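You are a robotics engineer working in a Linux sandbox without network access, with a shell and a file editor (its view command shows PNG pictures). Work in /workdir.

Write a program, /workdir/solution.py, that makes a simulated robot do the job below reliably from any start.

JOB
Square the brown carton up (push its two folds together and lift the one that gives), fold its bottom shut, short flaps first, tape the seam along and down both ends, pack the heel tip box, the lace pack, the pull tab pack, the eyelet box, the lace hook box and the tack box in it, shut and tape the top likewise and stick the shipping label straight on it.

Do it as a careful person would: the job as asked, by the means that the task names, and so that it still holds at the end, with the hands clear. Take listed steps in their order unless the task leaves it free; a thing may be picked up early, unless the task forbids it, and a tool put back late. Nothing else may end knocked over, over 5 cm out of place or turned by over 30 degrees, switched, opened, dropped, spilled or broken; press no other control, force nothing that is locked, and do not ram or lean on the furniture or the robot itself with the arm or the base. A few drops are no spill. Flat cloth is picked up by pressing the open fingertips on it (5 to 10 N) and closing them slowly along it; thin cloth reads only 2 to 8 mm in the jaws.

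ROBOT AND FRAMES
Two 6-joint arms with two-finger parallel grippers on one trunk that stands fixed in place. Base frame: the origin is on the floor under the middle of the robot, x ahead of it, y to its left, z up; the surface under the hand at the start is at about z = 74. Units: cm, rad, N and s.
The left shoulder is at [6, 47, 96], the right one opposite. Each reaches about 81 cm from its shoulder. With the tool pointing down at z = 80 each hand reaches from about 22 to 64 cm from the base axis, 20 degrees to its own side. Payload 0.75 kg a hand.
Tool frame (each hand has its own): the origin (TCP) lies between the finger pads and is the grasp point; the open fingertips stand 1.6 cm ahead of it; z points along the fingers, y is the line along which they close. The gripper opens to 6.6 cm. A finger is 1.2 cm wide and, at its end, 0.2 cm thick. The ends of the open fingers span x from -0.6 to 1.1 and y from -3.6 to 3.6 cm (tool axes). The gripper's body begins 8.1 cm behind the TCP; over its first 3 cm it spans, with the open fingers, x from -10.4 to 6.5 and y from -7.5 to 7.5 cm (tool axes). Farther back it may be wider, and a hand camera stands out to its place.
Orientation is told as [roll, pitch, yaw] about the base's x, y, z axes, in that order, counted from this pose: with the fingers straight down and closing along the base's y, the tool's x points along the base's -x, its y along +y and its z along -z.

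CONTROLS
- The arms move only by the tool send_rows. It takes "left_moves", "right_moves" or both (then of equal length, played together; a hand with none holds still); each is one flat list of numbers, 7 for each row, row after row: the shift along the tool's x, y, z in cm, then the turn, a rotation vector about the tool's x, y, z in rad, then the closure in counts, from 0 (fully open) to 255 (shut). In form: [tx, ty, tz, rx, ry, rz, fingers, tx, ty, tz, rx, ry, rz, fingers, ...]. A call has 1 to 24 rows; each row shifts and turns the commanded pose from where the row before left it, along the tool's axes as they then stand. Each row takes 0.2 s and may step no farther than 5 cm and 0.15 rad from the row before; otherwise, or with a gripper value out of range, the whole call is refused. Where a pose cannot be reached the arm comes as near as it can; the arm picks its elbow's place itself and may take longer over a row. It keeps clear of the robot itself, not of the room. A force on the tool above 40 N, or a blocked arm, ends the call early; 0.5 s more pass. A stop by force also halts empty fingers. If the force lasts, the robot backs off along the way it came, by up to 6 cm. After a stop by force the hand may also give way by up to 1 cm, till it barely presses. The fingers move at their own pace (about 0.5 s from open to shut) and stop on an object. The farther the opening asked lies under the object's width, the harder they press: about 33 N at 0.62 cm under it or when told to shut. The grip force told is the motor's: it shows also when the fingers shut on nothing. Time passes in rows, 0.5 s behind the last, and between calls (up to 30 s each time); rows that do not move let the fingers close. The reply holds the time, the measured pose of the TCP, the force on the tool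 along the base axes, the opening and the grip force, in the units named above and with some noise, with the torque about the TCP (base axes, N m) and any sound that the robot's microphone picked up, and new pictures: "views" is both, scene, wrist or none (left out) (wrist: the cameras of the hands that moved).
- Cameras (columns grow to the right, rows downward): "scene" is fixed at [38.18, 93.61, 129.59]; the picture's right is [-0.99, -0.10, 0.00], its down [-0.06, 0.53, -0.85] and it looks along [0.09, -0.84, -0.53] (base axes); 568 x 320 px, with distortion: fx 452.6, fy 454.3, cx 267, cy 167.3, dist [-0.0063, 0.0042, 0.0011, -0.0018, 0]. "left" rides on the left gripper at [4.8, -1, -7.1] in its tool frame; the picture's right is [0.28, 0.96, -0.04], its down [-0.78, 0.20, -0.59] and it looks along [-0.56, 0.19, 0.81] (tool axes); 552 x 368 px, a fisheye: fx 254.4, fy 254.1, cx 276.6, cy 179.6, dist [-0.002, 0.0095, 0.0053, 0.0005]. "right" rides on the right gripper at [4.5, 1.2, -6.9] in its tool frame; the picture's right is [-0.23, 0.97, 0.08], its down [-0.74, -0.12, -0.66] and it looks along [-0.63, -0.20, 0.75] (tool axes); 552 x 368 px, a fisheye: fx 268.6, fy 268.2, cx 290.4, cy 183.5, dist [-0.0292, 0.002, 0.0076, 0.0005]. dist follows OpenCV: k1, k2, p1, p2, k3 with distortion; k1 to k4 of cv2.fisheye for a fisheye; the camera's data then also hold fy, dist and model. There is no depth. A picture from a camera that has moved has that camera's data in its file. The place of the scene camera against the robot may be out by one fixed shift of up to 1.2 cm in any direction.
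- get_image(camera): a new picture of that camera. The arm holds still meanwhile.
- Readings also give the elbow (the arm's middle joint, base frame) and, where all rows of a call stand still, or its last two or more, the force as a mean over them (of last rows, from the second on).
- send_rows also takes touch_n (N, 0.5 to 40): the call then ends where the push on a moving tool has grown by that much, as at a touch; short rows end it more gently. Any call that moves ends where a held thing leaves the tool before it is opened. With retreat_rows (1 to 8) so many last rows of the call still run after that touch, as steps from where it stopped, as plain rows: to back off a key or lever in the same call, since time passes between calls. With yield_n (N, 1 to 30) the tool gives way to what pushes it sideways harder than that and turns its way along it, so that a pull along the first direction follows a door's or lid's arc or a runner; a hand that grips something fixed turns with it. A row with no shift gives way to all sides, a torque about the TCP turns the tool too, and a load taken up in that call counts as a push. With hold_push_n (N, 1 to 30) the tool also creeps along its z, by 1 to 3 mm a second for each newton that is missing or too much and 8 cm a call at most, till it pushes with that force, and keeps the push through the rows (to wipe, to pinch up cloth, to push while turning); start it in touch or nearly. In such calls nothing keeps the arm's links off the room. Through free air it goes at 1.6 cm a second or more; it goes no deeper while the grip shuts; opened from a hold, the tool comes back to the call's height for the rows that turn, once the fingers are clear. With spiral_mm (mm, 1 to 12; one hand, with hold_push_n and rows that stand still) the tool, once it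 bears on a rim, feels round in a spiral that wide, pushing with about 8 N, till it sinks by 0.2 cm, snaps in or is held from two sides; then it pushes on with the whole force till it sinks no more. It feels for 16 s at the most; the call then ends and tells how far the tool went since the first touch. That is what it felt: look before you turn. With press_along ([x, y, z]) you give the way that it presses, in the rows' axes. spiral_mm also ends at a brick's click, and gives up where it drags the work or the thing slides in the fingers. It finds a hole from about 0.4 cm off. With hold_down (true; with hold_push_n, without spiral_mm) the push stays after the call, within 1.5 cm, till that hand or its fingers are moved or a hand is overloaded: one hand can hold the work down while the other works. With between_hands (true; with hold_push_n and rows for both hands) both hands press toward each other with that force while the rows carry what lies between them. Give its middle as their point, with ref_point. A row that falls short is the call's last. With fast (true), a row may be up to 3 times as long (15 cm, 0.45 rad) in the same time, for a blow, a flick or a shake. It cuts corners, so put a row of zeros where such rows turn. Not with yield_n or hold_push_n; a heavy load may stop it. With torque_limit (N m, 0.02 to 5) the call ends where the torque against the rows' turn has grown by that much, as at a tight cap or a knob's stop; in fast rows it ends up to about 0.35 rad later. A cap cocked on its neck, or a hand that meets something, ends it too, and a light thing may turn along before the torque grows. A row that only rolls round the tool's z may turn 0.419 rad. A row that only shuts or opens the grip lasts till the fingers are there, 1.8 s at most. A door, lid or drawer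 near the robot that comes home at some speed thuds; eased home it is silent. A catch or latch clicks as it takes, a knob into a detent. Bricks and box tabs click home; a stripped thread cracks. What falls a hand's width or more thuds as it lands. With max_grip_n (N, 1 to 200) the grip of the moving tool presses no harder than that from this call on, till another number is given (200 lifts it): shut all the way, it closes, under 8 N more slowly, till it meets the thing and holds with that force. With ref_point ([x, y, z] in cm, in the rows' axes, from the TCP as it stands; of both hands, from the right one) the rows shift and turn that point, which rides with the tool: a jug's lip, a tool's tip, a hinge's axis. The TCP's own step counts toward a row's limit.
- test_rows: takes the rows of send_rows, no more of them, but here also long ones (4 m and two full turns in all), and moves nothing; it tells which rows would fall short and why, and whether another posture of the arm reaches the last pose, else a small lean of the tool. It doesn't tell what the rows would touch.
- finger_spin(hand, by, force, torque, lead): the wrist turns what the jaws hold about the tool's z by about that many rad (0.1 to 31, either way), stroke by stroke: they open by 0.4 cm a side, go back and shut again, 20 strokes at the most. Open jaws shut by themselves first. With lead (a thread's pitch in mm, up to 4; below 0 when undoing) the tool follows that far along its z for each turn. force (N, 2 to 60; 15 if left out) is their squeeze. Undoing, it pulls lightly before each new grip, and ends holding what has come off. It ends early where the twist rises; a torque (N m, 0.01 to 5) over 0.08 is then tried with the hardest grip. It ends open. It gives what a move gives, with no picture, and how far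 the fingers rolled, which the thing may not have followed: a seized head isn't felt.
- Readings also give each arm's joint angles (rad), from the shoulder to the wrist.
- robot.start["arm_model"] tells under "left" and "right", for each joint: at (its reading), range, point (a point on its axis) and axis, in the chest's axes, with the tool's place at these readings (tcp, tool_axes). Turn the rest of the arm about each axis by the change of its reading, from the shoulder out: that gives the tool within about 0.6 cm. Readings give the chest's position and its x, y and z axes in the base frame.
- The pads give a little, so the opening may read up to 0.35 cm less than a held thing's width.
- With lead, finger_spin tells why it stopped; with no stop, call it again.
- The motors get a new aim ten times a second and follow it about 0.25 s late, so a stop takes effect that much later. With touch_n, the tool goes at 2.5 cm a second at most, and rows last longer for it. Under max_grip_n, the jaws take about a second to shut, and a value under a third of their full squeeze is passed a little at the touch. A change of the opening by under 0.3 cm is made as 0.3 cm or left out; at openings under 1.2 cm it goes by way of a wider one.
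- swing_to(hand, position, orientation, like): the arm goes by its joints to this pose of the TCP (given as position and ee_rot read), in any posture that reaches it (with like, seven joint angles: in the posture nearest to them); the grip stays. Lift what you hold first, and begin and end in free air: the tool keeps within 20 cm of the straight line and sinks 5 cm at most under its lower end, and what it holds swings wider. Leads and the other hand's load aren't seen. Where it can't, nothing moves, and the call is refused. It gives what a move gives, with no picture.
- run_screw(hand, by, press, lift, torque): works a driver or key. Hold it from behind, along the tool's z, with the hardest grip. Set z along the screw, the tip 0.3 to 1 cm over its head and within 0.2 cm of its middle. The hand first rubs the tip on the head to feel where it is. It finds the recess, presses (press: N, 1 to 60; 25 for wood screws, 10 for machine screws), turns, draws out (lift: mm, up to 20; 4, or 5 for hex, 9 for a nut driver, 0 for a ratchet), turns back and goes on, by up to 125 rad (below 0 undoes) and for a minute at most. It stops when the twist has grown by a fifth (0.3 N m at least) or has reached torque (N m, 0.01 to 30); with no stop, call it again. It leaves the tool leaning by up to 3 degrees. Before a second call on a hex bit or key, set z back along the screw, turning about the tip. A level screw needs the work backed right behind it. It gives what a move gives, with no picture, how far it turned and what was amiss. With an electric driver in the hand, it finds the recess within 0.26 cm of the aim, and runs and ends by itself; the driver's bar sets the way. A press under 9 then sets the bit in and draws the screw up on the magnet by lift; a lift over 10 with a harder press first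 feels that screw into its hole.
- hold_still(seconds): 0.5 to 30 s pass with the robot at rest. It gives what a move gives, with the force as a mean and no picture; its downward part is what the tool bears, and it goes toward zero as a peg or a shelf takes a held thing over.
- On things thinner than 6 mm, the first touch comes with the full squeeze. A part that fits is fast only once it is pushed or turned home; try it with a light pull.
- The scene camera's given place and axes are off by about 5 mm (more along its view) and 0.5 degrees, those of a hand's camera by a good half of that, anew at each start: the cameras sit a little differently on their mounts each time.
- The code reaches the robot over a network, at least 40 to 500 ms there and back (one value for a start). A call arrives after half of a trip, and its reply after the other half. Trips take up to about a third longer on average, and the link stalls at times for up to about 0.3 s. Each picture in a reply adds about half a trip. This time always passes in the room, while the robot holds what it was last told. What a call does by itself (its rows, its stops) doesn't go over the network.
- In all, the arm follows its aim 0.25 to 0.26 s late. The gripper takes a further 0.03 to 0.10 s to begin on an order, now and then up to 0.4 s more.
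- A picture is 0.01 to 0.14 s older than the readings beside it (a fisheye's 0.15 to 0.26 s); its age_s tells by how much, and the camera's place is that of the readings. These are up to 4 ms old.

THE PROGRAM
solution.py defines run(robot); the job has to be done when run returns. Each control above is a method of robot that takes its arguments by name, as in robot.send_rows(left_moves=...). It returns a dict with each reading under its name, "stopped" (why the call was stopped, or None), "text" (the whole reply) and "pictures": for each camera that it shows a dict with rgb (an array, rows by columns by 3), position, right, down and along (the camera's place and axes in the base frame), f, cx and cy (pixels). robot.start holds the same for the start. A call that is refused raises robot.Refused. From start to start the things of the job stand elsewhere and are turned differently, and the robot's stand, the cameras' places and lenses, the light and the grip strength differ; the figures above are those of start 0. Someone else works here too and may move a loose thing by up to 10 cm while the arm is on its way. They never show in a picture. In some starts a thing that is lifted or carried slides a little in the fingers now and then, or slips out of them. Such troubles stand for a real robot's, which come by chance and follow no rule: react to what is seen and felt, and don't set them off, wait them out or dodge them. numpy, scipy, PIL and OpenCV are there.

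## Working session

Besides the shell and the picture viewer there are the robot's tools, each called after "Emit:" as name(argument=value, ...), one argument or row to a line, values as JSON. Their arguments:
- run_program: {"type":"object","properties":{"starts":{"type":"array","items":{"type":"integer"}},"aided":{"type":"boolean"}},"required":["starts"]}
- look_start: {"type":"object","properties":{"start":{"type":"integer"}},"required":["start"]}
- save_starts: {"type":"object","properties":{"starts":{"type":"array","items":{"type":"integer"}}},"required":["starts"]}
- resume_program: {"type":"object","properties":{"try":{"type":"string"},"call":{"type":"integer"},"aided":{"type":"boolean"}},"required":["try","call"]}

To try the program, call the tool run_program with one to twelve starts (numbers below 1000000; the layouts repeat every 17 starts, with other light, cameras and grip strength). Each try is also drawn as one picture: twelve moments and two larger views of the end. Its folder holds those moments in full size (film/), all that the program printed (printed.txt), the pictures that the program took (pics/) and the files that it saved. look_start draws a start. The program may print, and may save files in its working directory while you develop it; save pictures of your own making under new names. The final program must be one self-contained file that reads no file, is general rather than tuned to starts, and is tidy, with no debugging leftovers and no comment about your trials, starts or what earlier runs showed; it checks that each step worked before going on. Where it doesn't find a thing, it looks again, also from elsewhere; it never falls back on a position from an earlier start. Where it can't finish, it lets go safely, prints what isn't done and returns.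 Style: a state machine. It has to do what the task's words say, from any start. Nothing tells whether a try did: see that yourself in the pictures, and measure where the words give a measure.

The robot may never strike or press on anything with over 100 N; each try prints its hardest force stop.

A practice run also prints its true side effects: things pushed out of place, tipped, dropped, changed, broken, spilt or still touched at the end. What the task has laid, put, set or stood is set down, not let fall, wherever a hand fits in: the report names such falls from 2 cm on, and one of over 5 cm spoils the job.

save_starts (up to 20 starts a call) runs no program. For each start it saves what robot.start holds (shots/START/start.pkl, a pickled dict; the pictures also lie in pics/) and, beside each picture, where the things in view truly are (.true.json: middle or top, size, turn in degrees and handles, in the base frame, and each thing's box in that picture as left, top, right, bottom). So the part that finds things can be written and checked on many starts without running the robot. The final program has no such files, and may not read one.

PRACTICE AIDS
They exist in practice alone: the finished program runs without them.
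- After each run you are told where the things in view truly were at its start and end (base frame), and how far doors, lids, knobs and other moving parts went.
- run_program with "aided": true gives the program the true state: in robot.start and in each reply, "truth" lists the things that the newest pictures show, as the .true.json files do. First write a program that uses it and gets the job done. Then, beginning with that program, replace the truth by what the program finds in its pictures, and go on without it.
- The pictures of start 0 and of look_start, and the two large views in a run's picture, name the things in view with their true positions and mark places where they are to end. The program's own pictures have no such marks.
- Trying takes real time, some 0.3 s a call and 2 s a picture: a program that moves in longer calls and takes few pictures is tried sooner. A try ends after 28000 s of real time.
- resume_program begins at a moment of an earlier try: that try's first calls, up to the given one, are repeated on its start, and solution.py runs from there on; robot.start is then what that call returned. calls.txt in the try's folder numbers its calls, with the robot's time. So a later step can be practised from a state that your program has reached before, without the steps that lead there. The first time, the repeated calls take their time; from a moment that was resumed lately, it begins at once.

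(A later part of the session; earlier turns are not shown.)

```bash
cd /workdir && cat src/a_base.py src/b_model.py
```

```text
import math
import numpy as np
import cv2
from scipy.spatial.transform import Rotation

UP = np.array([0.0, 0.0, 1.0])
FINGERS_DOWN = np.diag([-1.0, 1.0, -1.0])
SIDES = ("left", "right")
rad = math.radians


def vec(*a):
    return np.array(a, float)


def unit(v):
    v = np.asarray(v, float)
    return v / (np.linalg.norm(v, axis=-1, keepdims=True) + 1e-12)


def norm(v):
    return float(np.linalg.norm(v))


def wrap(a, period=2 * math.pi):
    return (a + period / 2) % period - period / 2


def turn(v):
    return cv2.Rodrigues(np.asarray(v, float).reshape(3))[0]


def turn_of(R):
    return Rotation.from_matrix(R).as_rotvec()


def rx(a):
    c, s = math.cos(a), math.sin(a)
    return np.array([[1, 0, 0], [0, c, -s], [0, s, c]])


def ry(a):
    c, s = math.cos(a), math.sin(a)
    return np.array([[c, 0, s], [0, 1, 0], [-s, 0, c]])


def rz(a):
    c, s = math.cos(a), math.sin(a)
    return np.array([[c, -s, 0], [s, c, 0], [0, 0, 1]])


def aim(heading, dip, spin=0.0):
    """Tool axes with the fingers toward a heading, dipped below level and spun about themselves (degrees)."""
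    return rz(rad(heading)) @ ry(rad(90 + dip)) @ rz(rad(spin))


def axes(z, x=None, y=None):
    """Tool axes from the way the fingers point and a hint for x or y."""
    z = unit(z)
    if x is None:
        x = np.cross(y, z)
    x = unit(x - z * np.dot(x, z))
    return np.column_stack([x, np.cross(z, x), z])


class Pose:
    def __init__(self, p=(0, 0, 0), R=None):
        self.p = np.array(p, float)
        self.R = np.eye(3) if R is None else np.array(R, float)

    def __mul__(self, other):
        return Pose(self.p + self.R @ other.p, self.R @ other.R)

    def __call__(self, *points):
        points = points[0] if len(points) == 1 else points
        return np.asarray(points, float) @ self.R.T + self.p

    def inv(self):
        return Pose(-self.R.T @ self.p, self.R.T)

    def moved(self, shift):
        return Pose(self.p + shift, self.R)

    def ahead(self, d):
        return self.moved(self.R[:, 2] * d)

    def toward(self, other, s):
        return Pose(self.p + s * (other.p - self.p), self.R @ turn(s * turn_of(self.R.T @ other.R)))

    def __repr__(self):
        return "%s z%s x%s" % (np.round(self.p, 2), np.round(self.R[:, 2], 3), np.round(self.R[:, 0], 3))


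class Camera:
    """A picture with its lens and its place."""

    def __init__(self, data):
        self.rgb = np.ascontiguousarray(np.asarray(data["rgb"], np.uint8))
        self.h, self.w = self.rgb.shape[:2]
        u, _, vt = np.linalg.svd(np.column_stack([data["right"], data["down"], data["along"]]))
        self.pose = Pose(data["position"], u @ vt)
        self.f = vec(data["f"], data.get("fy", data["f"]))
        self.c = vec(data["cx"], data["cy"])
        self.k = np.r_[np.asarray(data.get("dist", ()), float), np.zeros(5)]
        self.fisheye = data.get("model") == "fisheye"

    def pixels_of(self, q):
        k = self.k
        if self.fisheye:
            r = np.hypot(q[..., 0], q[..., 1]) + 1e-9
            t = np.arctan2(r, q[..., 2])
            s = np.minimum(t, 1.4) ** 2
            d = t * (1 + s * (k[0] + s * (k[1] + s * (k[2] + s * k[3]))))
            return q[..., :2] * (d / r)[..., None] * self.f + self.c
        z = np.maximum(q[..., 2], 1e-3)
        x, y = q[..., 0] / z, q[..., 1] / z
        s = np.minimum(x * x + y * y, 2.0)
        g = 1 + s * (k[0] + s * (k[1] + s * k[4]))
        u = x * g + 2 * k[2] * x * y + k[3] * (s + 2 * x * x)
        v = y * g + k[2] * (s + 2 * y * y) + 2 * k[3] * x * y
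        return np.stack([u, v], -1) * self.f + self.c

    def project(self, points):
        return self.pixels_of((np.asarray(points, float) - self.pose.p) @ self.pose.R)

    def rays(self, pixels):
        m = (np.asarray(pixels, float) - self.c) / self.f
        k = self.k
        if self.fisheye:
            d = np.linalg.norm(m, axis=-1) + 1e-9
            t = d.copy()
            for _ in range(8):
                s = np.minimum(t, 1.4) ** 2
                t = d / (1 + s * (k[0] + s * (k[1] + s * (k[2] + s * k[3]))))
            q = np.concatenate([m * (np.sin(t) / d)[..., None], np.cos(t)[..., None]], -1)
        else:
            q = np.concatenate([m, np.ones_like(m[..., :1])], -1)
            for _ in range(5):
                q[..., :2] += m - (self.pixels_of(q) - self.c) / self.f
        return unit(q) @ self.pose.R.T

    def on_level(self, pixels, z):
        d = self.rays(pixels)
        return self.pose.p + d * ((z - self.pose.p[2]) / np.minimum(d[..., 2:], -1e-3))


def spins(angles, axis):
    """Turns about the y (1) or z (2) axis, one for each angle."""
    c, s = np.cos(angles), np.sin(angles)
    i, j = (axis + 1) % 3, (axis + 2) % 3
    R = np.zeros(np.shape(angles) + (3, 3))
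    R[..., axis, axis], R[..., i, i], R[..., j, j], R[..., i, j], R[..., j, i] = 1, c, c, -s, s
    return R


class Linkage:
    """Joint angles of one arm for tool poses, and the other way round."""
    UPPER, FORE, HAND, CRANK = 30.58, 30.0, 19.97, 0.196
    LOW = vec(-3.054, -1.815, 0.035, -3.054, -1.833, -3.054)
    HIGH = vec(3.054, 1.222, 3.107, 3.054, 2.199, 3.054)

    def __init__(self, side, shoulder):
        self.sign = 1.0 if side == "right" else -1.0
        self.shoulder = np.array(shoulder, float)

    def stretch(self, pose):
        return norm(pose.ahead(-self.HAND).p - self.shoulder)

    def solve(self, p, R):
        """Both postures (wrist bent one way or the other) for each of the poses."""
        w = p - self.HAND * R[..., 2] - self.shoulder
        d = np.clip(np.linalg.norm(w, axis=-1), 1, self.UPPER + self.FORE - 1e-6)
        az = np.arctan2(w[..., 1], w[..., 0])
        line = np.arctan2(np.hypot(w[..., 0], w[..., 1]), w[..., 2])
        upper = line - np.arccos((self.UPPER ** 2 + d * d - self.FORE ** 2) / (2 * self.UPPER * d))
        fore = line + np.arccos((self.FORE ** 2 + d * d - self.UPPER ** 2) / (2 * self.FORE * d))
        m = np.swapaxes(spins(az, 2) @ spins(fore, 1), -1, -2) @ R
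        bend = np.arccos(np.clip(m[..., 2, 2], -1, 1))
        roll, spin = np.arctan2(m[..., 1, 2], m[..., 0, 2]), np.arctan2(m[..., 2, 1], -m[..., 2, 0])
        s, lift = self.sign, upper - self.CRANK
        return np.array([np.stack([s * az, lift, fore - lift, s * wrap(roll + flip), way * bend, s * wrap(spin + flip)], -1)
                         for way, flip in ((1, 0), (-1, math.pi))])

    def sweep(self, q):
        """Elbow, wrist and tool axes for each of the postures."""
        s = self.sign
        a = spins(s * q[..., 0], 2)
        elbow = self.shoulder + (a @ spins(q[..., 1] + self.CRANK, 1))[..., 2] * self.UPPER
        f = a @ spins(q[..., 1] + q[..., 2], 1)
        return elbow, elbow + f[..., 2] * self.FORE, f @ spins(s * q[..., 3], 2) @ spins(q[..., 4], 1) @ spins(s * q[..., 5], 2)

    def postures(self, pose):
        return self.solve(pose.p, pose.R)

    def frames(self, q):
        elbow, wrist, R = self.sweep(q)
        return elbow, wrist, Pose(wrist + R[:, 2] * self.HAND, R)

    def nearest(self, pose, q):
        """The posture for this pose that follows on from q."""
        return min(q + wrap(self.postures(pose) - q), key=lambda c: np.abs(c - q).sum())

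    def slack(self, q):
        """How far the nearest joint is from its stop; the stretched elbow counts as one."""
        return np.minimum(np.minimum(q - self.LOW, self.HIGH - q).min(-1), (q[..., 2] - self.CRANK - 0.25) / 2)

    def weight(self, q, carried=(0, (0, 0, 0))):
        """Torque of the arm's own weight, and of a mass at a place in the hand, about each joint, N m."""
        s = self.sign
        elbow, wrist, tool = self.frames(q)
        a = rz(s * q[0])
        f = a @ ry(q[1] + q[2])
        axis = np.array([s * UP, a[:, 1], a[:, 1], s * f[:, 2], (f @ rz(s * q[3]))[:, 1], s * tool.R[:, 2]])
        pivot = np.array([self.shoulder, self.shoulder, elbow, wrist, wrist, wrist])
        torque = np.zeros(6)
        for last, mass, p in ((1, 0.8, self.shoulder + (elbow - self.shoulder) * 0.68), (2, 0.5, elbow + (wrist - elbow) * 0.35),
                              (3, 0.41, elbow + (wrist - elbow) * 0.84), (4, 0.115, tool(0, 0, -15.3)), (5, 0.59, tool(-2.4, 0, -9.5)),
                              (5, carried[0], tool(carried[1]))):
            arm = p - pivot[:last + 1]
            torque[:last + 1] += 0.0981 * mass * (axis[:last + 1, 1] * arm[:, 0] - axis[:last + 1, 0] * arm[:, 1])
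        return torque


def pose_read(reply, side):
    roll, pitch, yaw = reply[side + "_ee_rot"]
    return Pose(reply[side + "_position"], rz(yaw) @ ry(pitch) @ rx(roll) @ FINGERS_DOWN)


def joints_read(reply, side):
    return np.delete(np.array(reply[side + "_joint angles"], float), 2)


class Boxes:
    """A thing made of boxes, each given as (pose, half sizes)."""
    CORNERS = np.array([[x, y, z] for x in (-1, 1) for y in (-1, 1) for z in (-1, 1)], float)

    def __init__(self, parts):
        self.parts = list(parts)
        self.p = np.array([a.p for a, _ in self.parts])
        self.R = np.array([a.R for a, _ in self.parts])
        self.half = np.array([h for _, h in self.parts], float)

    def place(self, index, local):
        return self.p[index] + np.einsum("nij,nj->ni", self.R[index], local)

    def corners(self):
        return self.p[:, None] + np.einsum("bij,bcj->bci", self.R, self.CORNERS * self.half[:, None])

    def depths(self, origin, rays):
        """How far each ray goes before it meets each box."""
        o = np.einsum("bij,bi->bj", self.R, origin - self.p)[:, None]
        d = rays @ self.R
        d[np.abs(d) < 1e-9] = 1e-9
        mid, wide = -o / d, self.half[:, None] / np.abs(d)
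        near, far = (mid - wide).max(2), (mid + wide).min(2)
        return np.where((near < far) & (far > 0), near, np.inf)

    def distance(self, points):
        """How far each point is from the nearest box (negative inside)."""
        flat = np.ascontiguousarray(points.reshape(-1, 3).T, np.float32)
        best = np.full(flat.shape[1], 99, np.float32)
        for p, R, half in zip(self.p, self.R, self.half):
            d = np.abs(np.float32(R.T) @ flat - np.float32(R.T @ p)[:, None]) - np.float32(half)[:, None]
            best = np.minimum(best, np.sqrt((np.maximum(d, 0) ** 2).sum(0)) + np.minimum(d.max(0), 0))
        return best.reshape(points.shape[:-1])

    def contour(self, cam, spacing):
        """Points of the visible contour edges: box, place in it, pixel, outward normal, depth of what lies behind."""
        eye = np.einsum("bij,bi->bj", self.R, cam.pose.p - self.p)
        rows = []
        for b, (e, h) in enumerate(zip(eye, self.half)):
            for k, i, j in ((0, 1, 2), (1, 2, 0), (2, 0, 1)):
                n = int(2 * h[k] / spacing)
                for si, sj in ((-1, -1), (-1, 1), (1, -1), (1, 1)):
                    if n and (si * e[i] > h[i]) != (sj * e[j] > h[j]):
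                        row = np.zeros((n, 10))
                        row[:, i], row[:, j] = si * h[i], sj * h[j]
                        row[:, k] = ((np.arange(n) + 0.5) * 2 / n - 1) * h[k]
                        row[:, 3 + k], row[:, 6 + i], row[:, 6 + j], row[:, 9] = 0.02, si * 0.02, sj * 0.02, b
                        rows.append(row)
        rows = np.vstack(rows)
        index, local = rows[:, 9].astype(int), rows[:, :3]
        points = self.place(index, local)
        uv = cam.project(points)
        normal = unit(cam.project(self.place(index, local + rows[:, 3:6])) - uv)[:, ::-1] * (1, -1)
        normal *= np.sign(((cam.project(self.place(index, local + rows[:, 6:9])) - uv) * normal).sum(1))[:, None]
        away = np.linalg.norm(points - cam.pose.p, axis=1)
        seen = self.depths(cam.pose.p, unit(points - cam.pose.p)).min(0) > away - 0.05
        seen &= (uv > 3).all(1) & (uv < (cam.w - 4, cam.h - 4)).all(1) & ((points - cam.pose.p) @ cam.pose.R[:, 2] > 0.3 * away)
        index, local, uv, normal = index[seen], local[seen], uv[seen], normal[seen]
        behind = self.depths(cam.pose.p, cam.rays(uv + 0.3 * normal)).min(0)
        behind = np.minimum(behind, self.depths(cam.pose.p, cam.rays(uv + 4 * normal)).min(0))
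        return index, local, uv, normal, behind - away[seen]


CARD, LONG, SHORT, FLAP = 0.38, 24.0, 17.0, 8.6
RIM = (5.06, 4.68, 5.06, 4.68)
FRONT, RIGHT, BACK, LEFT = range(4)
BOTTOM, TOP = -1, 1
INSET = (0.38, 0.36)


def wall_frames(pose, corner=math.pi / 2):
    """Frames in the middle of the front, right, back and left wall: x along it, y outward, z to the top."""
    a, b = vec(-LONG / 2, SHORT / 2, 0), vec(LONG / 2, SHORT / 2, 0)
    side = SHORT * vec(math.cos(corner), -math.sin(corner), 0)
    ring = [a, b, b + side, a + side, a]
    frames = []
    for p, q in zip(ring, ring[1:]):
        R = axes(UP, x=q - p)
        frames.append(pose * Pose((p + q) / 2 + R[:, 1] * CARD / 2, R))
    return frames


def flap_frame(wall, k, end, fold):
    """Frame on a flap's crease: x along it, y out of its outer face, z to its free edge."""
    return wall * Pose((0, 0, end * RIM[k]), (np.eye(3) if end == TOP else ry(math.pi)) @ rx(fold))


def carton_boxes(pose, corner=math.pi / 2, bottom=(0, 0, 0, 0), top=(0, 0, 0, 0)):
    """The four walls, the four bottom flaps and the four top flaps."""
    walls = wall_frames(pose, corner)
    wide = (LONG / 2, SHORT / 2) * 2
    parts = [(walls[k], (wide[k], CARD / 2, RIM[k])) for k in range(4)]
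    for end, folds in ((BOTTOM, bottom), (TOP, top)):
        parts += [(flap_frame(walls[k], k, end, folds[k]).ahead(FLAP / 2), (wide[k] - INSET[k % 2], CARD / 2, FLAP / 2))
                  for k in range(4)]
    return Boxes(parts)


def lying(x, y, yaw, table):
    """Pose of the carton when it lies on its front wall; yaw tells the way to its right wall."""
    return Pose((x, y, table + CARD + SHORT / 2), rz(yaw) @ rx(-math.pi / 2))


class Carton:
    """Where the carton is and how its creases stand."""

    def __init__(self, pose, corner, folds=np.zeros(8)):
        self.pose, self.corner, self.folds = pose, corner, np.array(folds, float)

    def flaps(self, end):
        return self.folds[:4] if end == BOTTOM else self.folds[4:]

    def boxes(self):
        return carton_boxes(self.pose, self.corner, self.flaps(BOTTOM), self.flaps(TOP))

    def middle(self):
        return self.pose(SHORT / 2 * math.cos(self.corner), SHORT / 2 * (1 - math.sin(self.corner)), 0)

    def crease(self, k, end, fold=0.0):
        return flap_frame(wall_frames(self.pose, self.corner)[k], k, end, fold)

    def upper_end(self):
        return TOP if self.pose.R[2, 2] > 0 else BOTTOM

    def lid(self):
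        """Frame on the outer face of the upper end when shut: x along the seam toward the robot, y to the right arm."""
        along = self.pose.R[:, 0] * np.sign(self.pose.R[:, 0] @ (-1, 0.4, 0))
        return Pose(self.middle() + UP * (RIM[FRONT] + CARD / 2), axes(UP, x=along))

    def facing(self, x, y):
        """The wall that faces this way in the lid's frame."""
        return int(np.argmax([wall.R[:, 1] @ self.lid().R @ (x, y, 0) for wall in wall_frames(self.pose, self.corner)]))


def standing(middle, yaw, end, folds=np.zeros(8)):
    """The square carton with one end up; yaw tells the way to its right wall."""
    return Carton(Pose(middle, rz(yaw) @ (np.eye(3) if end == TOP else rx(math.pi))), math.pi / 2, folds)


ROLLER, ROLL = 1.2, 5.3
ROLL_AXLE, HANDLE = vec(-10.5, 5.95, 0), vec(-23.3, 3.3, 0)
GUN_BALLS = np.array([(0, 0, w, 1.25) for w in (-1.6, 0, 1.6)] + [(-1.7, 1.7, w, 1.2) for w in (-1.6, 0, 1.6)] + [(-4.6, 2.7, 0, 2.8)]
                     + [(*(ROLL_AXLE + rz(a)[:, 0] * 2.8), 2.9) for a in np.arange(6) * math.pi / 3]
                     + [(*(HANDLE + (u, 0, 0)), 1.8) for u in (-4.8, -2.4, 0, 2.4, 4.8)])


def gun_parts(pose):
    """The tape gun. Its frame sits in the roller: x toward the nose, y to the blade's side, z along the axle."""
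    parts = [(Pose(HANDLE), (6.2, 1.1, 1.7)), (Pose((-3.3, 2.6, 0), rz(-0.7)), (5.4, 1.6, 2.7))]
    parts += [(Pose(ROLL_AXLE, rz(a)), (4.9, 2.2, 2.9)) for a in np.arange(4) * math.pi / 4]
    return [(pose * p, half) for p, half in parts]


FINGER_BALLS = np.array([(0.0, 0.15, 1.25, 0.35), (0.5, 0.15, 1.25, 0.35), (0.25, 0.45, 0.3, 0.8), (-0.5, 0.75, -1.1, 0.8),
                         (0.8, 0.75, -1.1, 0.8), (-0.8, 1.1, -2.6, 1.05), (1.0, 1.1, -2.6, 1.05), (-1.4, 1.4, -4.5, 1.2),
                         (1.3, 1.4, -4.5, 1.2), (-2.2, 1.7, -6.8, 1.35), (1.2, 1.7, -6.8, 1.35)])
FINGER_ENDS = 14


def hand_balls(side, width):
    """Balls (x, y, z, radius) that fill a gripper, the fingertips first."""
    eye = 1.3 if side == "right" else -1.3
    balls = [(x, s * (y + width / 2), z, r) for x, y, z, r in FINGER_BALLS for s in (-1, 1)]
    balls += [(x, y, -9.4, 1.75) for x in (-1.1, 0.4) for y in np.linspace(-5.9, 5.9, 6)]
    return np.array(balls + [(5.2, eye, -8.4, 1.45), (3.2, eye, -8.8, 0.9), (-8.6, 0, -11.7, 3.1), (-5, 0, -12.3, 1.7),
                             (-1.3, 0, -12.3, 3.1)])


def sample(image, pixels):
    pixels = np.asarray(pixels, np.float32)
    return cv2.remap(image, pixels[..., 0], pixels[..., 1], cv2.INTER_LINEAR, borderMode=cv2.BORDER_REPLICATE)
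```

```bash
cd /workdir && cat src/c_motion.py src/d_plan.py src/e_see.py src/f_work.py
```

```text
TIP = 1.6
OPEN, SHUT = 0, 255


def tips(point, R, x=0.0, y=0.0):
    """Tool pose that puts the fingertips, or a spot beside them, at this point."""
    return Pose(np.asarray(point, float) - R @ (x, y, TIP), R)


def gap(width):
    """Closure that gives this opening."""
    return float(np.clip(255 * (1 - width / 6.6), 0, 255))


class Setback(Exception):
    """A step did not go as it should."""


class Arm:
    """One arm: where it truly is, where it is meant to be, and what it has been told."""
    FRICTION = vec(2.7, 10.0, 4.5, 3.2, 5.0, 3.8) / 1000
    BINDING = vec(0, 1.5, 0.7, 0, 0, 0) / 1000
    SAG = vec(0, 3.25, 1.7, 13, 8, 8) / 1000
    LINK_RADII = (4.2, 4.0, 3.5, 3.5, 3.0, 3.0, 4.5, 4.5, 3.5, 3.5)

    def __init__(self, side, start):
        self.side = side
        self.link = Linkage(side, np.add(start["chest position"], start["arm_model"][side]["point"][1]))
        self.offsets = np.zeros(6)
        self.mount_shift, self.mount_turn = np.zeros(3), np.zeros(3)
        self.grip = OPEN
        self.carry()
        self.read(start)
        self.rebase()

    def carry(self, balls=np.zeros((0, 4)), mass=(0, (0, 0, 0)), up=None):
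        """Note what the hand holds: its shape, its mass and middle, and the side of it that has to stay up."""
        self.load, self.mass, self.load_up = balls, mass, up

    def read(self, reply):
        self.reading = joints_read(reply, self.side)
        self.force = np.array(reply[self.side + "_contact_force"], float)
        self.torque = np.array(reply[self.side + "_ft_torque"], float)
        self.width = reply[self.side + "_width"]

    @property
    def q(self):
        return self.reading + self.offsets

    @property
    def pose(self):
        return self.link.frames(self.q)[2]

    @property
    def goal(self):
        return self.link.frames(self.goal_q)[2]

    def rebase(self):
        self.goal_q = self.q
        self.drift, self.trim = np.zeros(6), np.zeros(6)
        self.told = self.order(self.q, self.drift)

    def lead(self, q, drift):
        """How far the soft joints have to be asked beyond q to come to rest there."""
        weight = self.link.weight(q, self.mass)
        return (self.FRICTION + self.BINDING * np.abs(weight)) * drift - self.SAG * weight

    def order(self, q, drift):
        return self.link.frames(q - self.offsets + self.lead(q, drift) + self.trim)[2]

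    def balls(self, q, width=None):
        """Middles and radii of the balls of hand, load and links, for each of the postures."""
        elbow, wrist, R = self.link.sweep(np.asarray(q))
        own = np.vstack([hand_balls(self.side, self.width if width is None else width), self.load, (-0.7, 0, -16, 3.8)])
        hand = wrist[..., None, :] + (own[:, :3] + (0, 0, Linkage.HAND)) @ np.swapaxes(R, -1, -2)
        links = [wrist + (elbow - wrist) * s for s in np.linspace(0, 1, 7)]
        links += [elbow + (self.link.shoulder - elbow) * s for s in (0.2, 0.4, 0.6)]
        return np.concatenate([hand, np.stack(links, -2)], -2), np.r_[own[:, 3], self.LINK_RADII]

    def leg(self, q0, target, n):
        """Joint angles of n steps to a pose (in a straight line) or to a posture."""
        if isinstance(target, Pose):
            start, steps = self.link.frames(q0)[2], [q0]
            for i in range(n):
                steps.append(self.link.nearest(start.toward(target, (i + 1) / n), steps[-1]))
            return steps[1:]
        return [q0 + (target - q0) * (i + 1) / n for i in range(n)]

    def leg_rows(self, q0, target, pace):
        steps = [q0] + self.leg(q0, target, 8)
        poses = [self.link.frames(q)[2] for q in steps]
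        length = sum(norm(b.p - a.p) for a, b in zip(poses, poses[1:]))
        angle = sum(norm(turn_of(a.R.T @ b.R)) for a, b in zip(poses, poses[1:]))
        joints = np.abs(np.diff(steps, axis=0)).sum(0).max()
        return max(1, math.ceil(max(length / pace, angle / min(0.125, 0.05 + 0.04 * pace), joints / 0.25) - 1e-3))


class Body:
    """Both arms and the calls that move them."""

    def __init__(self, robot):
        self.robot = robot
        self.arms = {side: Arm(side, robot.start) for side in SIDES}
        self.left, self.right = self.arms["left"], self.arms["right"]
        self.reply = robot.start

    def take(self, reply):
        self.reply = reply
        for arm in self.arms.values():
            arm.read(reply)

    def move(self, left=None, right=None, pace=2.0, **options):
        """Play lists of stages: a pose, a posture or None (stay), alone or paired with a closure."""
        ways = {self.arms[s]: w if isinstance(w, list) else [w] for s, w in zip(SIDES, (left, right)) if w is not None}
        tracks = {arm: [(arm.goal_q, arm.drift, arm.grip, arm.told)] for arm in ways}
        for i in range(max(map(len, ways.values()))):
            stages = {}
            for arm, way in ways.items():
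                q, _, grip, _ = tracks[arm][-1]
                stage = way[i] if i < len(way) else None
                target, grip = stage if isinstance(stage, tuple) else (stage, grip)
                stages[arm] = q, q if target is None else target, grip
            n = max(arm.leg_rows(q, target, pace) for arm, (q, target, _) in stages.items())
            for arm, (q0, target, grip) in stages.items():
                for q in arm.leg(q0, target, n):
                    before, drift = tracks[arm][-1][:2]
                    drift = np.clip(drift + (q - before) / 0.003, -1, 1)
                    tracks[arm].append((q, drift, grip, arm.order(q, drift)))
        return self.play(tracks, options)

    def play(self, tracks, options):
        rows = []
        for i in range(1, len(next(iter(tracks.values())))):
            steps = [track[i - 1][3].inv() * track[i][3] for track in tracks.values()]
            n = 1 + int(max(max(norm(s.p) / 4.9, norm(turn_of(s.R)) / 0.148) for s in steps))
            rows += [{arm: track[i][:3] + (track[i - 1][3].toward(track[i][3], (j + 1) / n),) for arm, track in tracks.items()}
                     for j in range(n)]
        size = math.ceil(len(rows) / math.ceil(len(rows) / 24))
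        for first in range(0, len(rows), size):
            moves = {arm.side + "_moves": [] for arm in tracks}
            for row in rows[first:first + size]:
                for arm, state in row.items():
                    step = arm.told.inv() * state[3]
                    arm.goal_q, arm.drift, arm.grip, arm.told = state
                    moves[arm.side + "_moves"] += [float(v) for v in (*step.p, *turn_of(step.R), arm.grip)]
            self.take(self.robot.send_rows(**moves, **options))
            if self.reply["stopped"] or "out of reach" in self.reply["text"]:
                for arm in tracks:
                    self.anchor(arm)
                return False
        return True

    def anchor(self, arm):
        """Rows are relative: tell the arm its own pose once, so that the commanded pose is known."""
        arm.rebase()
        angles = Rotation.from_matrix(arm.told.R @ FINGERS_DOWN).as_euler("xyz")
        try:
            self.take(self.robot.swing_to(hand=arm.side, position=arm.told.p.tolist(), orientation=angles.tolist(),
                                          like=self.reply[arm.side + "_joint angles"]))
        except self.robot.Refused as e:
            print("   anchor refused", e)

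    def settle(self, *arms, within=0.15):
        """Correct what is left between the goal and the true pose."""
        for _ in range(3):
            off = [arm for arm in arms if norm(arm.goal.p - arm.pose.p) > within]
            if not off:
                return
            for arm in off:
                error = arm.goal_q - arm.q
                told = arm.link.nearest(arm.told, arm.reading) + arm.offsets
                back = (error * arm.drift < 0) & (np.abs(error) > 0.002)
                arm.drift = np.where(back, np.sign(error), arm.drift)
                arm.trim = np.where(back, arm.trim, told + error * (np.abs(error) > 0.001) - arm.goal_q - arm.lead(arm.goal_q, arm.drift))
            self.move(**{arm.side: [None] for arm in off})


FRAME = [(Pose((-10, 0, 63.3)), (30, 62, 20)), (Pose((6, 47, 88)), (7, 7, 10)), (Pose((6, -47, 88)), (7, 7, 10))]


def ball_gaps(a, ra, b, rb):
    """Least gap between two sets of balls."""
    d = (a ** 2).sum(-1)[..., None] + (b ** 2).sum(-1)[..., None, :] - 2 * a @ np.swapaxes(b, -1, -2)
    return (np.sqrt(np.maximum(d, 0)) - ra[:, None] - rb).min((-1, -2))


class Space:
    """What one arm has to keep clear of: things, the work (which its finger ends and load may touch) and the other arm."""
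    LEVER = vec(55, 55, 45, 22, 24, 12)

    def __init__(self, arm, things, work=(), other=None, width=None):
        self.arm, self.other, self.width = arm, other, width
        self.things, self.work = Boxes(list(things) + FRAME), Boxes(work)

    def clearance(self, q):
        c, r = self.arm.balls(q, self.width)
        links = len(Arm.LINK_RADII)
        free = (self.things.distance(c) - r).min(-1)
        body = np.r_[FINGER_ENDS:len(r) - links - 1 - len(self.arm.load), len(r) - links - 1:len(r)]
        free = np.minimum(free, (self.work.distance(c[..., body, :]) - r[body]).min(-1))
        free = np.minimum(free, ball_gaps(c[..., :-links - 1, :], r[:-links - 1], c[..., 2 - links:, :], r[2 - links:]))
        if self.other is not None:
            free = np.minimum(free, ball_gaps(c, r, *self.other) - 0.5)
        if self.arm.load_up is not None:
            free = np.minimum(free, 12 + 40 * (self.arm.link.sweep(q)[2] @ self.arm.load_up)[..., 2])
        return free

    def rate(self, ways, bias=0.0, margin=2.0):
        """Cost of each way (equally long lists of poses) in its better posture, and the joint angles along it."""
        link = self.arm.link
        q = link.solve(np.array([[a.p for a in way] for way in ways]), np.array([[a.R for a in way] for way in ways]))
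        q = np.unwrap(q, axis=2)
        slack = link.slack(q - self.arm.offsets).min(-1)
        bend = np.abs(q[..., 4]).min(-1)
        jump = np.abs(np.diff(q[..., 3], axis=2, prepend=q[..., :1, 3])).max(-1)
        cost = bias + 30 * np.maximum(0.25 - slack, 0) ** 2 + 15 * np.maximum(0.5 - bend, 0) ** 2
        cost = cost + 0.03 * np.abs(q[:, :, 0] - self.arm.goal_q).sum(-1) + 0.1 * (q[:, :, 0, 4] < 0)
        cost[(slack < 0.03) | (bend < 0.17) | (jump > 1.3)] = np.inf
        usable = np.isfinite(cost)
        if usable.any():
            free = self.clearance(q[usable]).min(-1)
            cost[usable] += 4 * (np.maximum(margin - free, 0) / margin) ** 2 + 20 * np.maximum(-free, 0)
        best, each = cost.argmin(0), np.arange(len(ways))
        return cost[best, each], q[best, each]

    def choose(self, ways, bias=0.0, margin=2.0, limit=10.0):
        """The number of the best way and the joint angles along it."""
        cost, q = self.rate(ways, np.asarray(bias), margin)
        best = int(cost.argmin())
        self.cost = cost[best]
        if self.cost > limit:
            raise Setback("the %s hand has no room to work" % self.arm.side)
        return best, q[best]

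    def route(self, start, end, margin=2.0):
        """Postures that lead from start to end through free air."""
        ends = self.clearance(np.array([start, end]))
        span = lambda a, b: np.linalg.norm((a - b) * self.LEVER, axis=-1)

        def reached(a, b):
            line = np.linspace(a, b, int(span(a, b) / 1.2) + 2)
            need = np.minimum(ends[0] + 0.04 * span(line, start), ends[1] + 0.04 * span(line, end)) - 0.15
            blocked = np.flatnonzero(self.clearance(line) < np.minimum(need, margin))
            return (line[max(blocked[0] - 2, 0)], False) if len(blocked) else (b, True)

        def branch(tree, i):
            return [] if i < 0 else branch(tree, tree[1][i]) + [tree[0][i]]

        def grow(tree, toward):
            i = int(span(np.array(tree[0]), toward).argmin())
            q, whole = reached(tree[0][i], toward)
            tree[0].append(q)
            tree[1].append(i)
            return q, whole

        if reached(start, end)[1]:
            return [end]
        chance = np.random.default_rng(0)
        low = np.maximum(Linkage.LOW + 0.2, (-0.9, -1.2, 0.7, -3, -1.6, -3))
        high = np.minimum(Linkage.HIGH - 0.2, (1.7, 1.0, 2.7, 3, 1.9, 3))
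        trees, found = (([start], [-1]), ([end], [-1])), []
        for n in range(900):
            spread = vec(0.4, 0.4, 0.4, 0.6, 0.6, 0.8) * min(0.5 + n / 60, 2.5)
            toward = start + (end - start) * chance.uniform(0, 1) + spread * (chance.normal(size=6) - (0, 0.7, 0.2, 0, 0, 0))
            if grow(trees[1 - n % 2], grow(trees[n % 2], np.clip(toward, low, high))[0])[1]:
                path = branch(trees[0], len(trees[0][0]) - 1) + branch(trees[1], len(trees[1][0]) - 1)[-2::-1]
                found.append(self.shorten(path, lambda a, b: reached(a, b)[1]))
            if len(found) >= 4 or (found and n > 100):
                return min(found, key=lambda path: span(np.array(path[1:]), np.array(path[:-1])).sum())[1:]
        raise Setback("the %s arm finds no free way" % self.arm.side)

    @staticmethod
    def shorten(path, open_between):
        for _ in range(3):
            i = 1
            while i < len(path) - 1:
                if open_between(path[i - 1], path[i + 1]):
                    del path[i]
                    continue
                nearer = 0.7 * path[i] + 0.15 * (path[i - 1] + path[i + 1])
                if open_between(path[i - 1], nearer) and open_between(nearer, path[i + 1]):
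                    path[i] = nearer
                i += 1
        return path


class View(Camera):
    """A picture as the program uses it: with the posture it was taken in, its colours, and what of the robot is in it."""
    COARSE = 4

    def __init__(self, name, data, arms):
        super().__init__(data)
        self.name, self.given = name, self.pose
        self.arm = arms.get(name)
        if self.arm:
            self.reading = self.arm.reading
            self.given = self.arm.link.frames(self.reading)[2].inv() * self.pose


class Worker(Body):
    """The arms in the room: what stands where, and free moves round it."""

    def __init__(self, robot):
        super().__init__(robot)
        self.table = None
        self.carton = None
        self.things = {}

    def other(self, arm):
        return self.right if arm is self.left else self.left

    def space(self, arm, touch=(), without=(), width=None, other="now", extra=()):
        """The room for one arm; the parts of the carton go by their numbers."""
        groups = dict(self.things, extra=extra, table=[(Pose((60, 0, self.table - 10)), (60, 90, 10))])
        groups.update({k: [part] for k, part in enumerate(self.carton.boxes().parts if self.carton else ())})
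        named = lambda name, names: name in names or (isinstance(name, int) and "carton" in names)
        parts = lambda touched: [part for name, group in groups.items() for part in group
                                 if not named(name, without) and named(name, touch) == touched]
        mate = self.other(arm)
        balls = None if other is None else mate.balls(mate.goal_q if isinstance(other, str) else other)
        return Space(arm, parts(False), parts(True), balls, width)

    def go(self, arm, way, **options):
        return self.move(**{arm.side: way}, **options)

    def travel(self, arm, q, grip=None, pace=4.0, **room):
        """Bring an arm to a posture through free air, and set its fingers on the way."""
        grip = arm.grip if grip is None else grip
        for _ in range(3):
            width = max(arm.width, 6.6 * (1 - grip / 255))
            route = self.space(arm, width=width, **room).route(arm.goal_q, q)
            if self.go(arm, [(stage, grip) for point in route for stage in (point, None)], pace=pace):
                if np.abs(arm.q - q).max() < 0.12:
                    return
                self.anchor(arm)
        raise Setback("the %s arm does not get through" % arm.side)

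    def both(self, pairs, **options):
        return self.move(*map(list, zip(*pairs)), **options)

    def plan_both(self, ways, bias=0.0, limit=12.0, **room):
        """The number of the best of these ways for both hands, and the two postures in which it begins."""
        rated = [self.space(arm, other=None, **room).rate([[pair[i] for pair in way] for way in ways])
                 for i, arm in enumerate(self.arms.values())]
        cost = rated[0][0] + rated[1][0] + bias
        for i in np.flatnonzero(cost < limit):
            apart = ball_gaps(*self.left.balls(rated[0][1][i], room.get("width")),
                              *self.right.balls(rated[1][1][i], room.get("width"))).min()
            cost[i] += max(2.5 - apart, 0) ** 2 + 20 * max(0.5 - apart, 0)
        best = int(cost.argmin())
        self.cost = cost[best]
        if self.cost > limit:
            raise Setback("the hands have no room to work")
        return best, (rated[0][1][best][0], rated[1][1][best][0])

    def plan_pair(self, left_ways, right_ways, bias=(0.0, 0.0), limit=12.0, margin=2.0, **room):
        """The best way for each hand, such that the two keep apart: the pairs of poses, and the first postures."""
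        (cost_l, q_l), (cost_r, q_r) = (self.space(arm, other=None, **room).rate(ways, np.asarray(b), margin)
                                        for arm, ways, b in zip(self.arms.values(), (left_ways, right_ways), bias))
        best = (limit, None, None)
        for i in np.argsort(cost_l)[:25]:
            for j in np.argsort(cost_r)[:25]:
                if cost_l[i] + cost_r[j] < best[0]:
                    apart = ball_gaps(*self.left.balls(q_l[i], room.get("width")), *self.right.balls(q_r[j], room.get("width"))).min()
                    cost = cost_l[i] + cost_r[j] + max(2.5 - apart, 0) ** 2 + 20 * max(0.5 - apart, 0)
                    best = min(best, (cost, i, j), key=lambda entry: entry[0])
        self.cost, i, j = best
        print("   pair", best, cost_l.min(), cost_r.min())
        if i is None:
            raise Setback("the hands have no room to work")
        return list(zip(left_ways[i], right_ways[j])), (q_l[i][0], q_r[j][0])

    def travel_both(self, postures, *grips):
        """Bring both arms to their postures, first the one that finds the other out of its way."""
        goals = dict(zip(self.arms.values(), postures))
        room = lambda arm: ball_gaps(*arm.balls(goals[arm]), *self.other(arm).balls(self.other(arm).goal_q))
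        first = max(goals, key=room)
        if room(first) < 2:
            self.park(self.other(first))
        for arm in (first, self.other(first)):
            self.travel(arm, goals[arm], grips[-1 if arm is self.right else 0])

    def park(self, arm):
        self.travel(arm, arm.link.postures(Pose(arm.link.shoulder * (1, 0.9, 1) + (30, 0, 6), aim(0, 90)))[0])

    def picture(self, name):
        return self.robot.get_image(camera=name)

    def glances(self, arm, target, away, dips=(25, 40, 55, 70, 85)):
        """Postures in which the hand's camera has a free view of a place: their costs, angles and lines of sight."""
        s = arm.link.sign
        gaze, eye = axes(vec(-0.27, -0.13 * s, 0.95), x=vec(1, 0, 0)).T, vec(4.65, 1.1 * s, -7)
        lines = [aim(heading, dip) for dip in dips for heading in np.arange(0, 360, 22 / math.cos(rad(min(dip, 76))))]
        frames = [(line @ rz(roll), away * far) for line in lines for roll in np.arange(10) * math.pi / 5 for far in (0.85, 1, 1.25)]
        sight, far = np.array([R[:, 2] for R, _ in frames]), np.array([d for _, d in frames])
        space = self.space(arm, width=6.6 if arm.grip != SHUT else None)
        cost, q = space.rate([[Pose(target - R[:, 2] * d - R @ gaze @ eye, R @ gaze)] for R, d in frames], 2 * np.abs(far / away - 1), 4.0)
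        between = target - sight[:, None] * (far[:, None] * np.linspace(0.2, 1, 6))[..., None]
        cost += 3 * (ball_gaps(between, np.full(6, 3.0), *space.other) < 0)
        return cost, q[:, 0], sight

    def look(self, arm, target, away, sight=-UP):
        """A picture of a place from about this far, along about this line of sight."""
        cost, q, lines = self.glances(arm, target, away)
        cost += 8 * (1 - lines @ unit(sight)) + 0.15 * np.abs(q - arm.goal_q).sum(1)
        if cost.min() > 25:
            raise Setback("the %s hand finds no place to look from" % arm.side)
        self.travel(arm, q[cost.argmin()], OPEN)
        return self.picture(arm.side)
```

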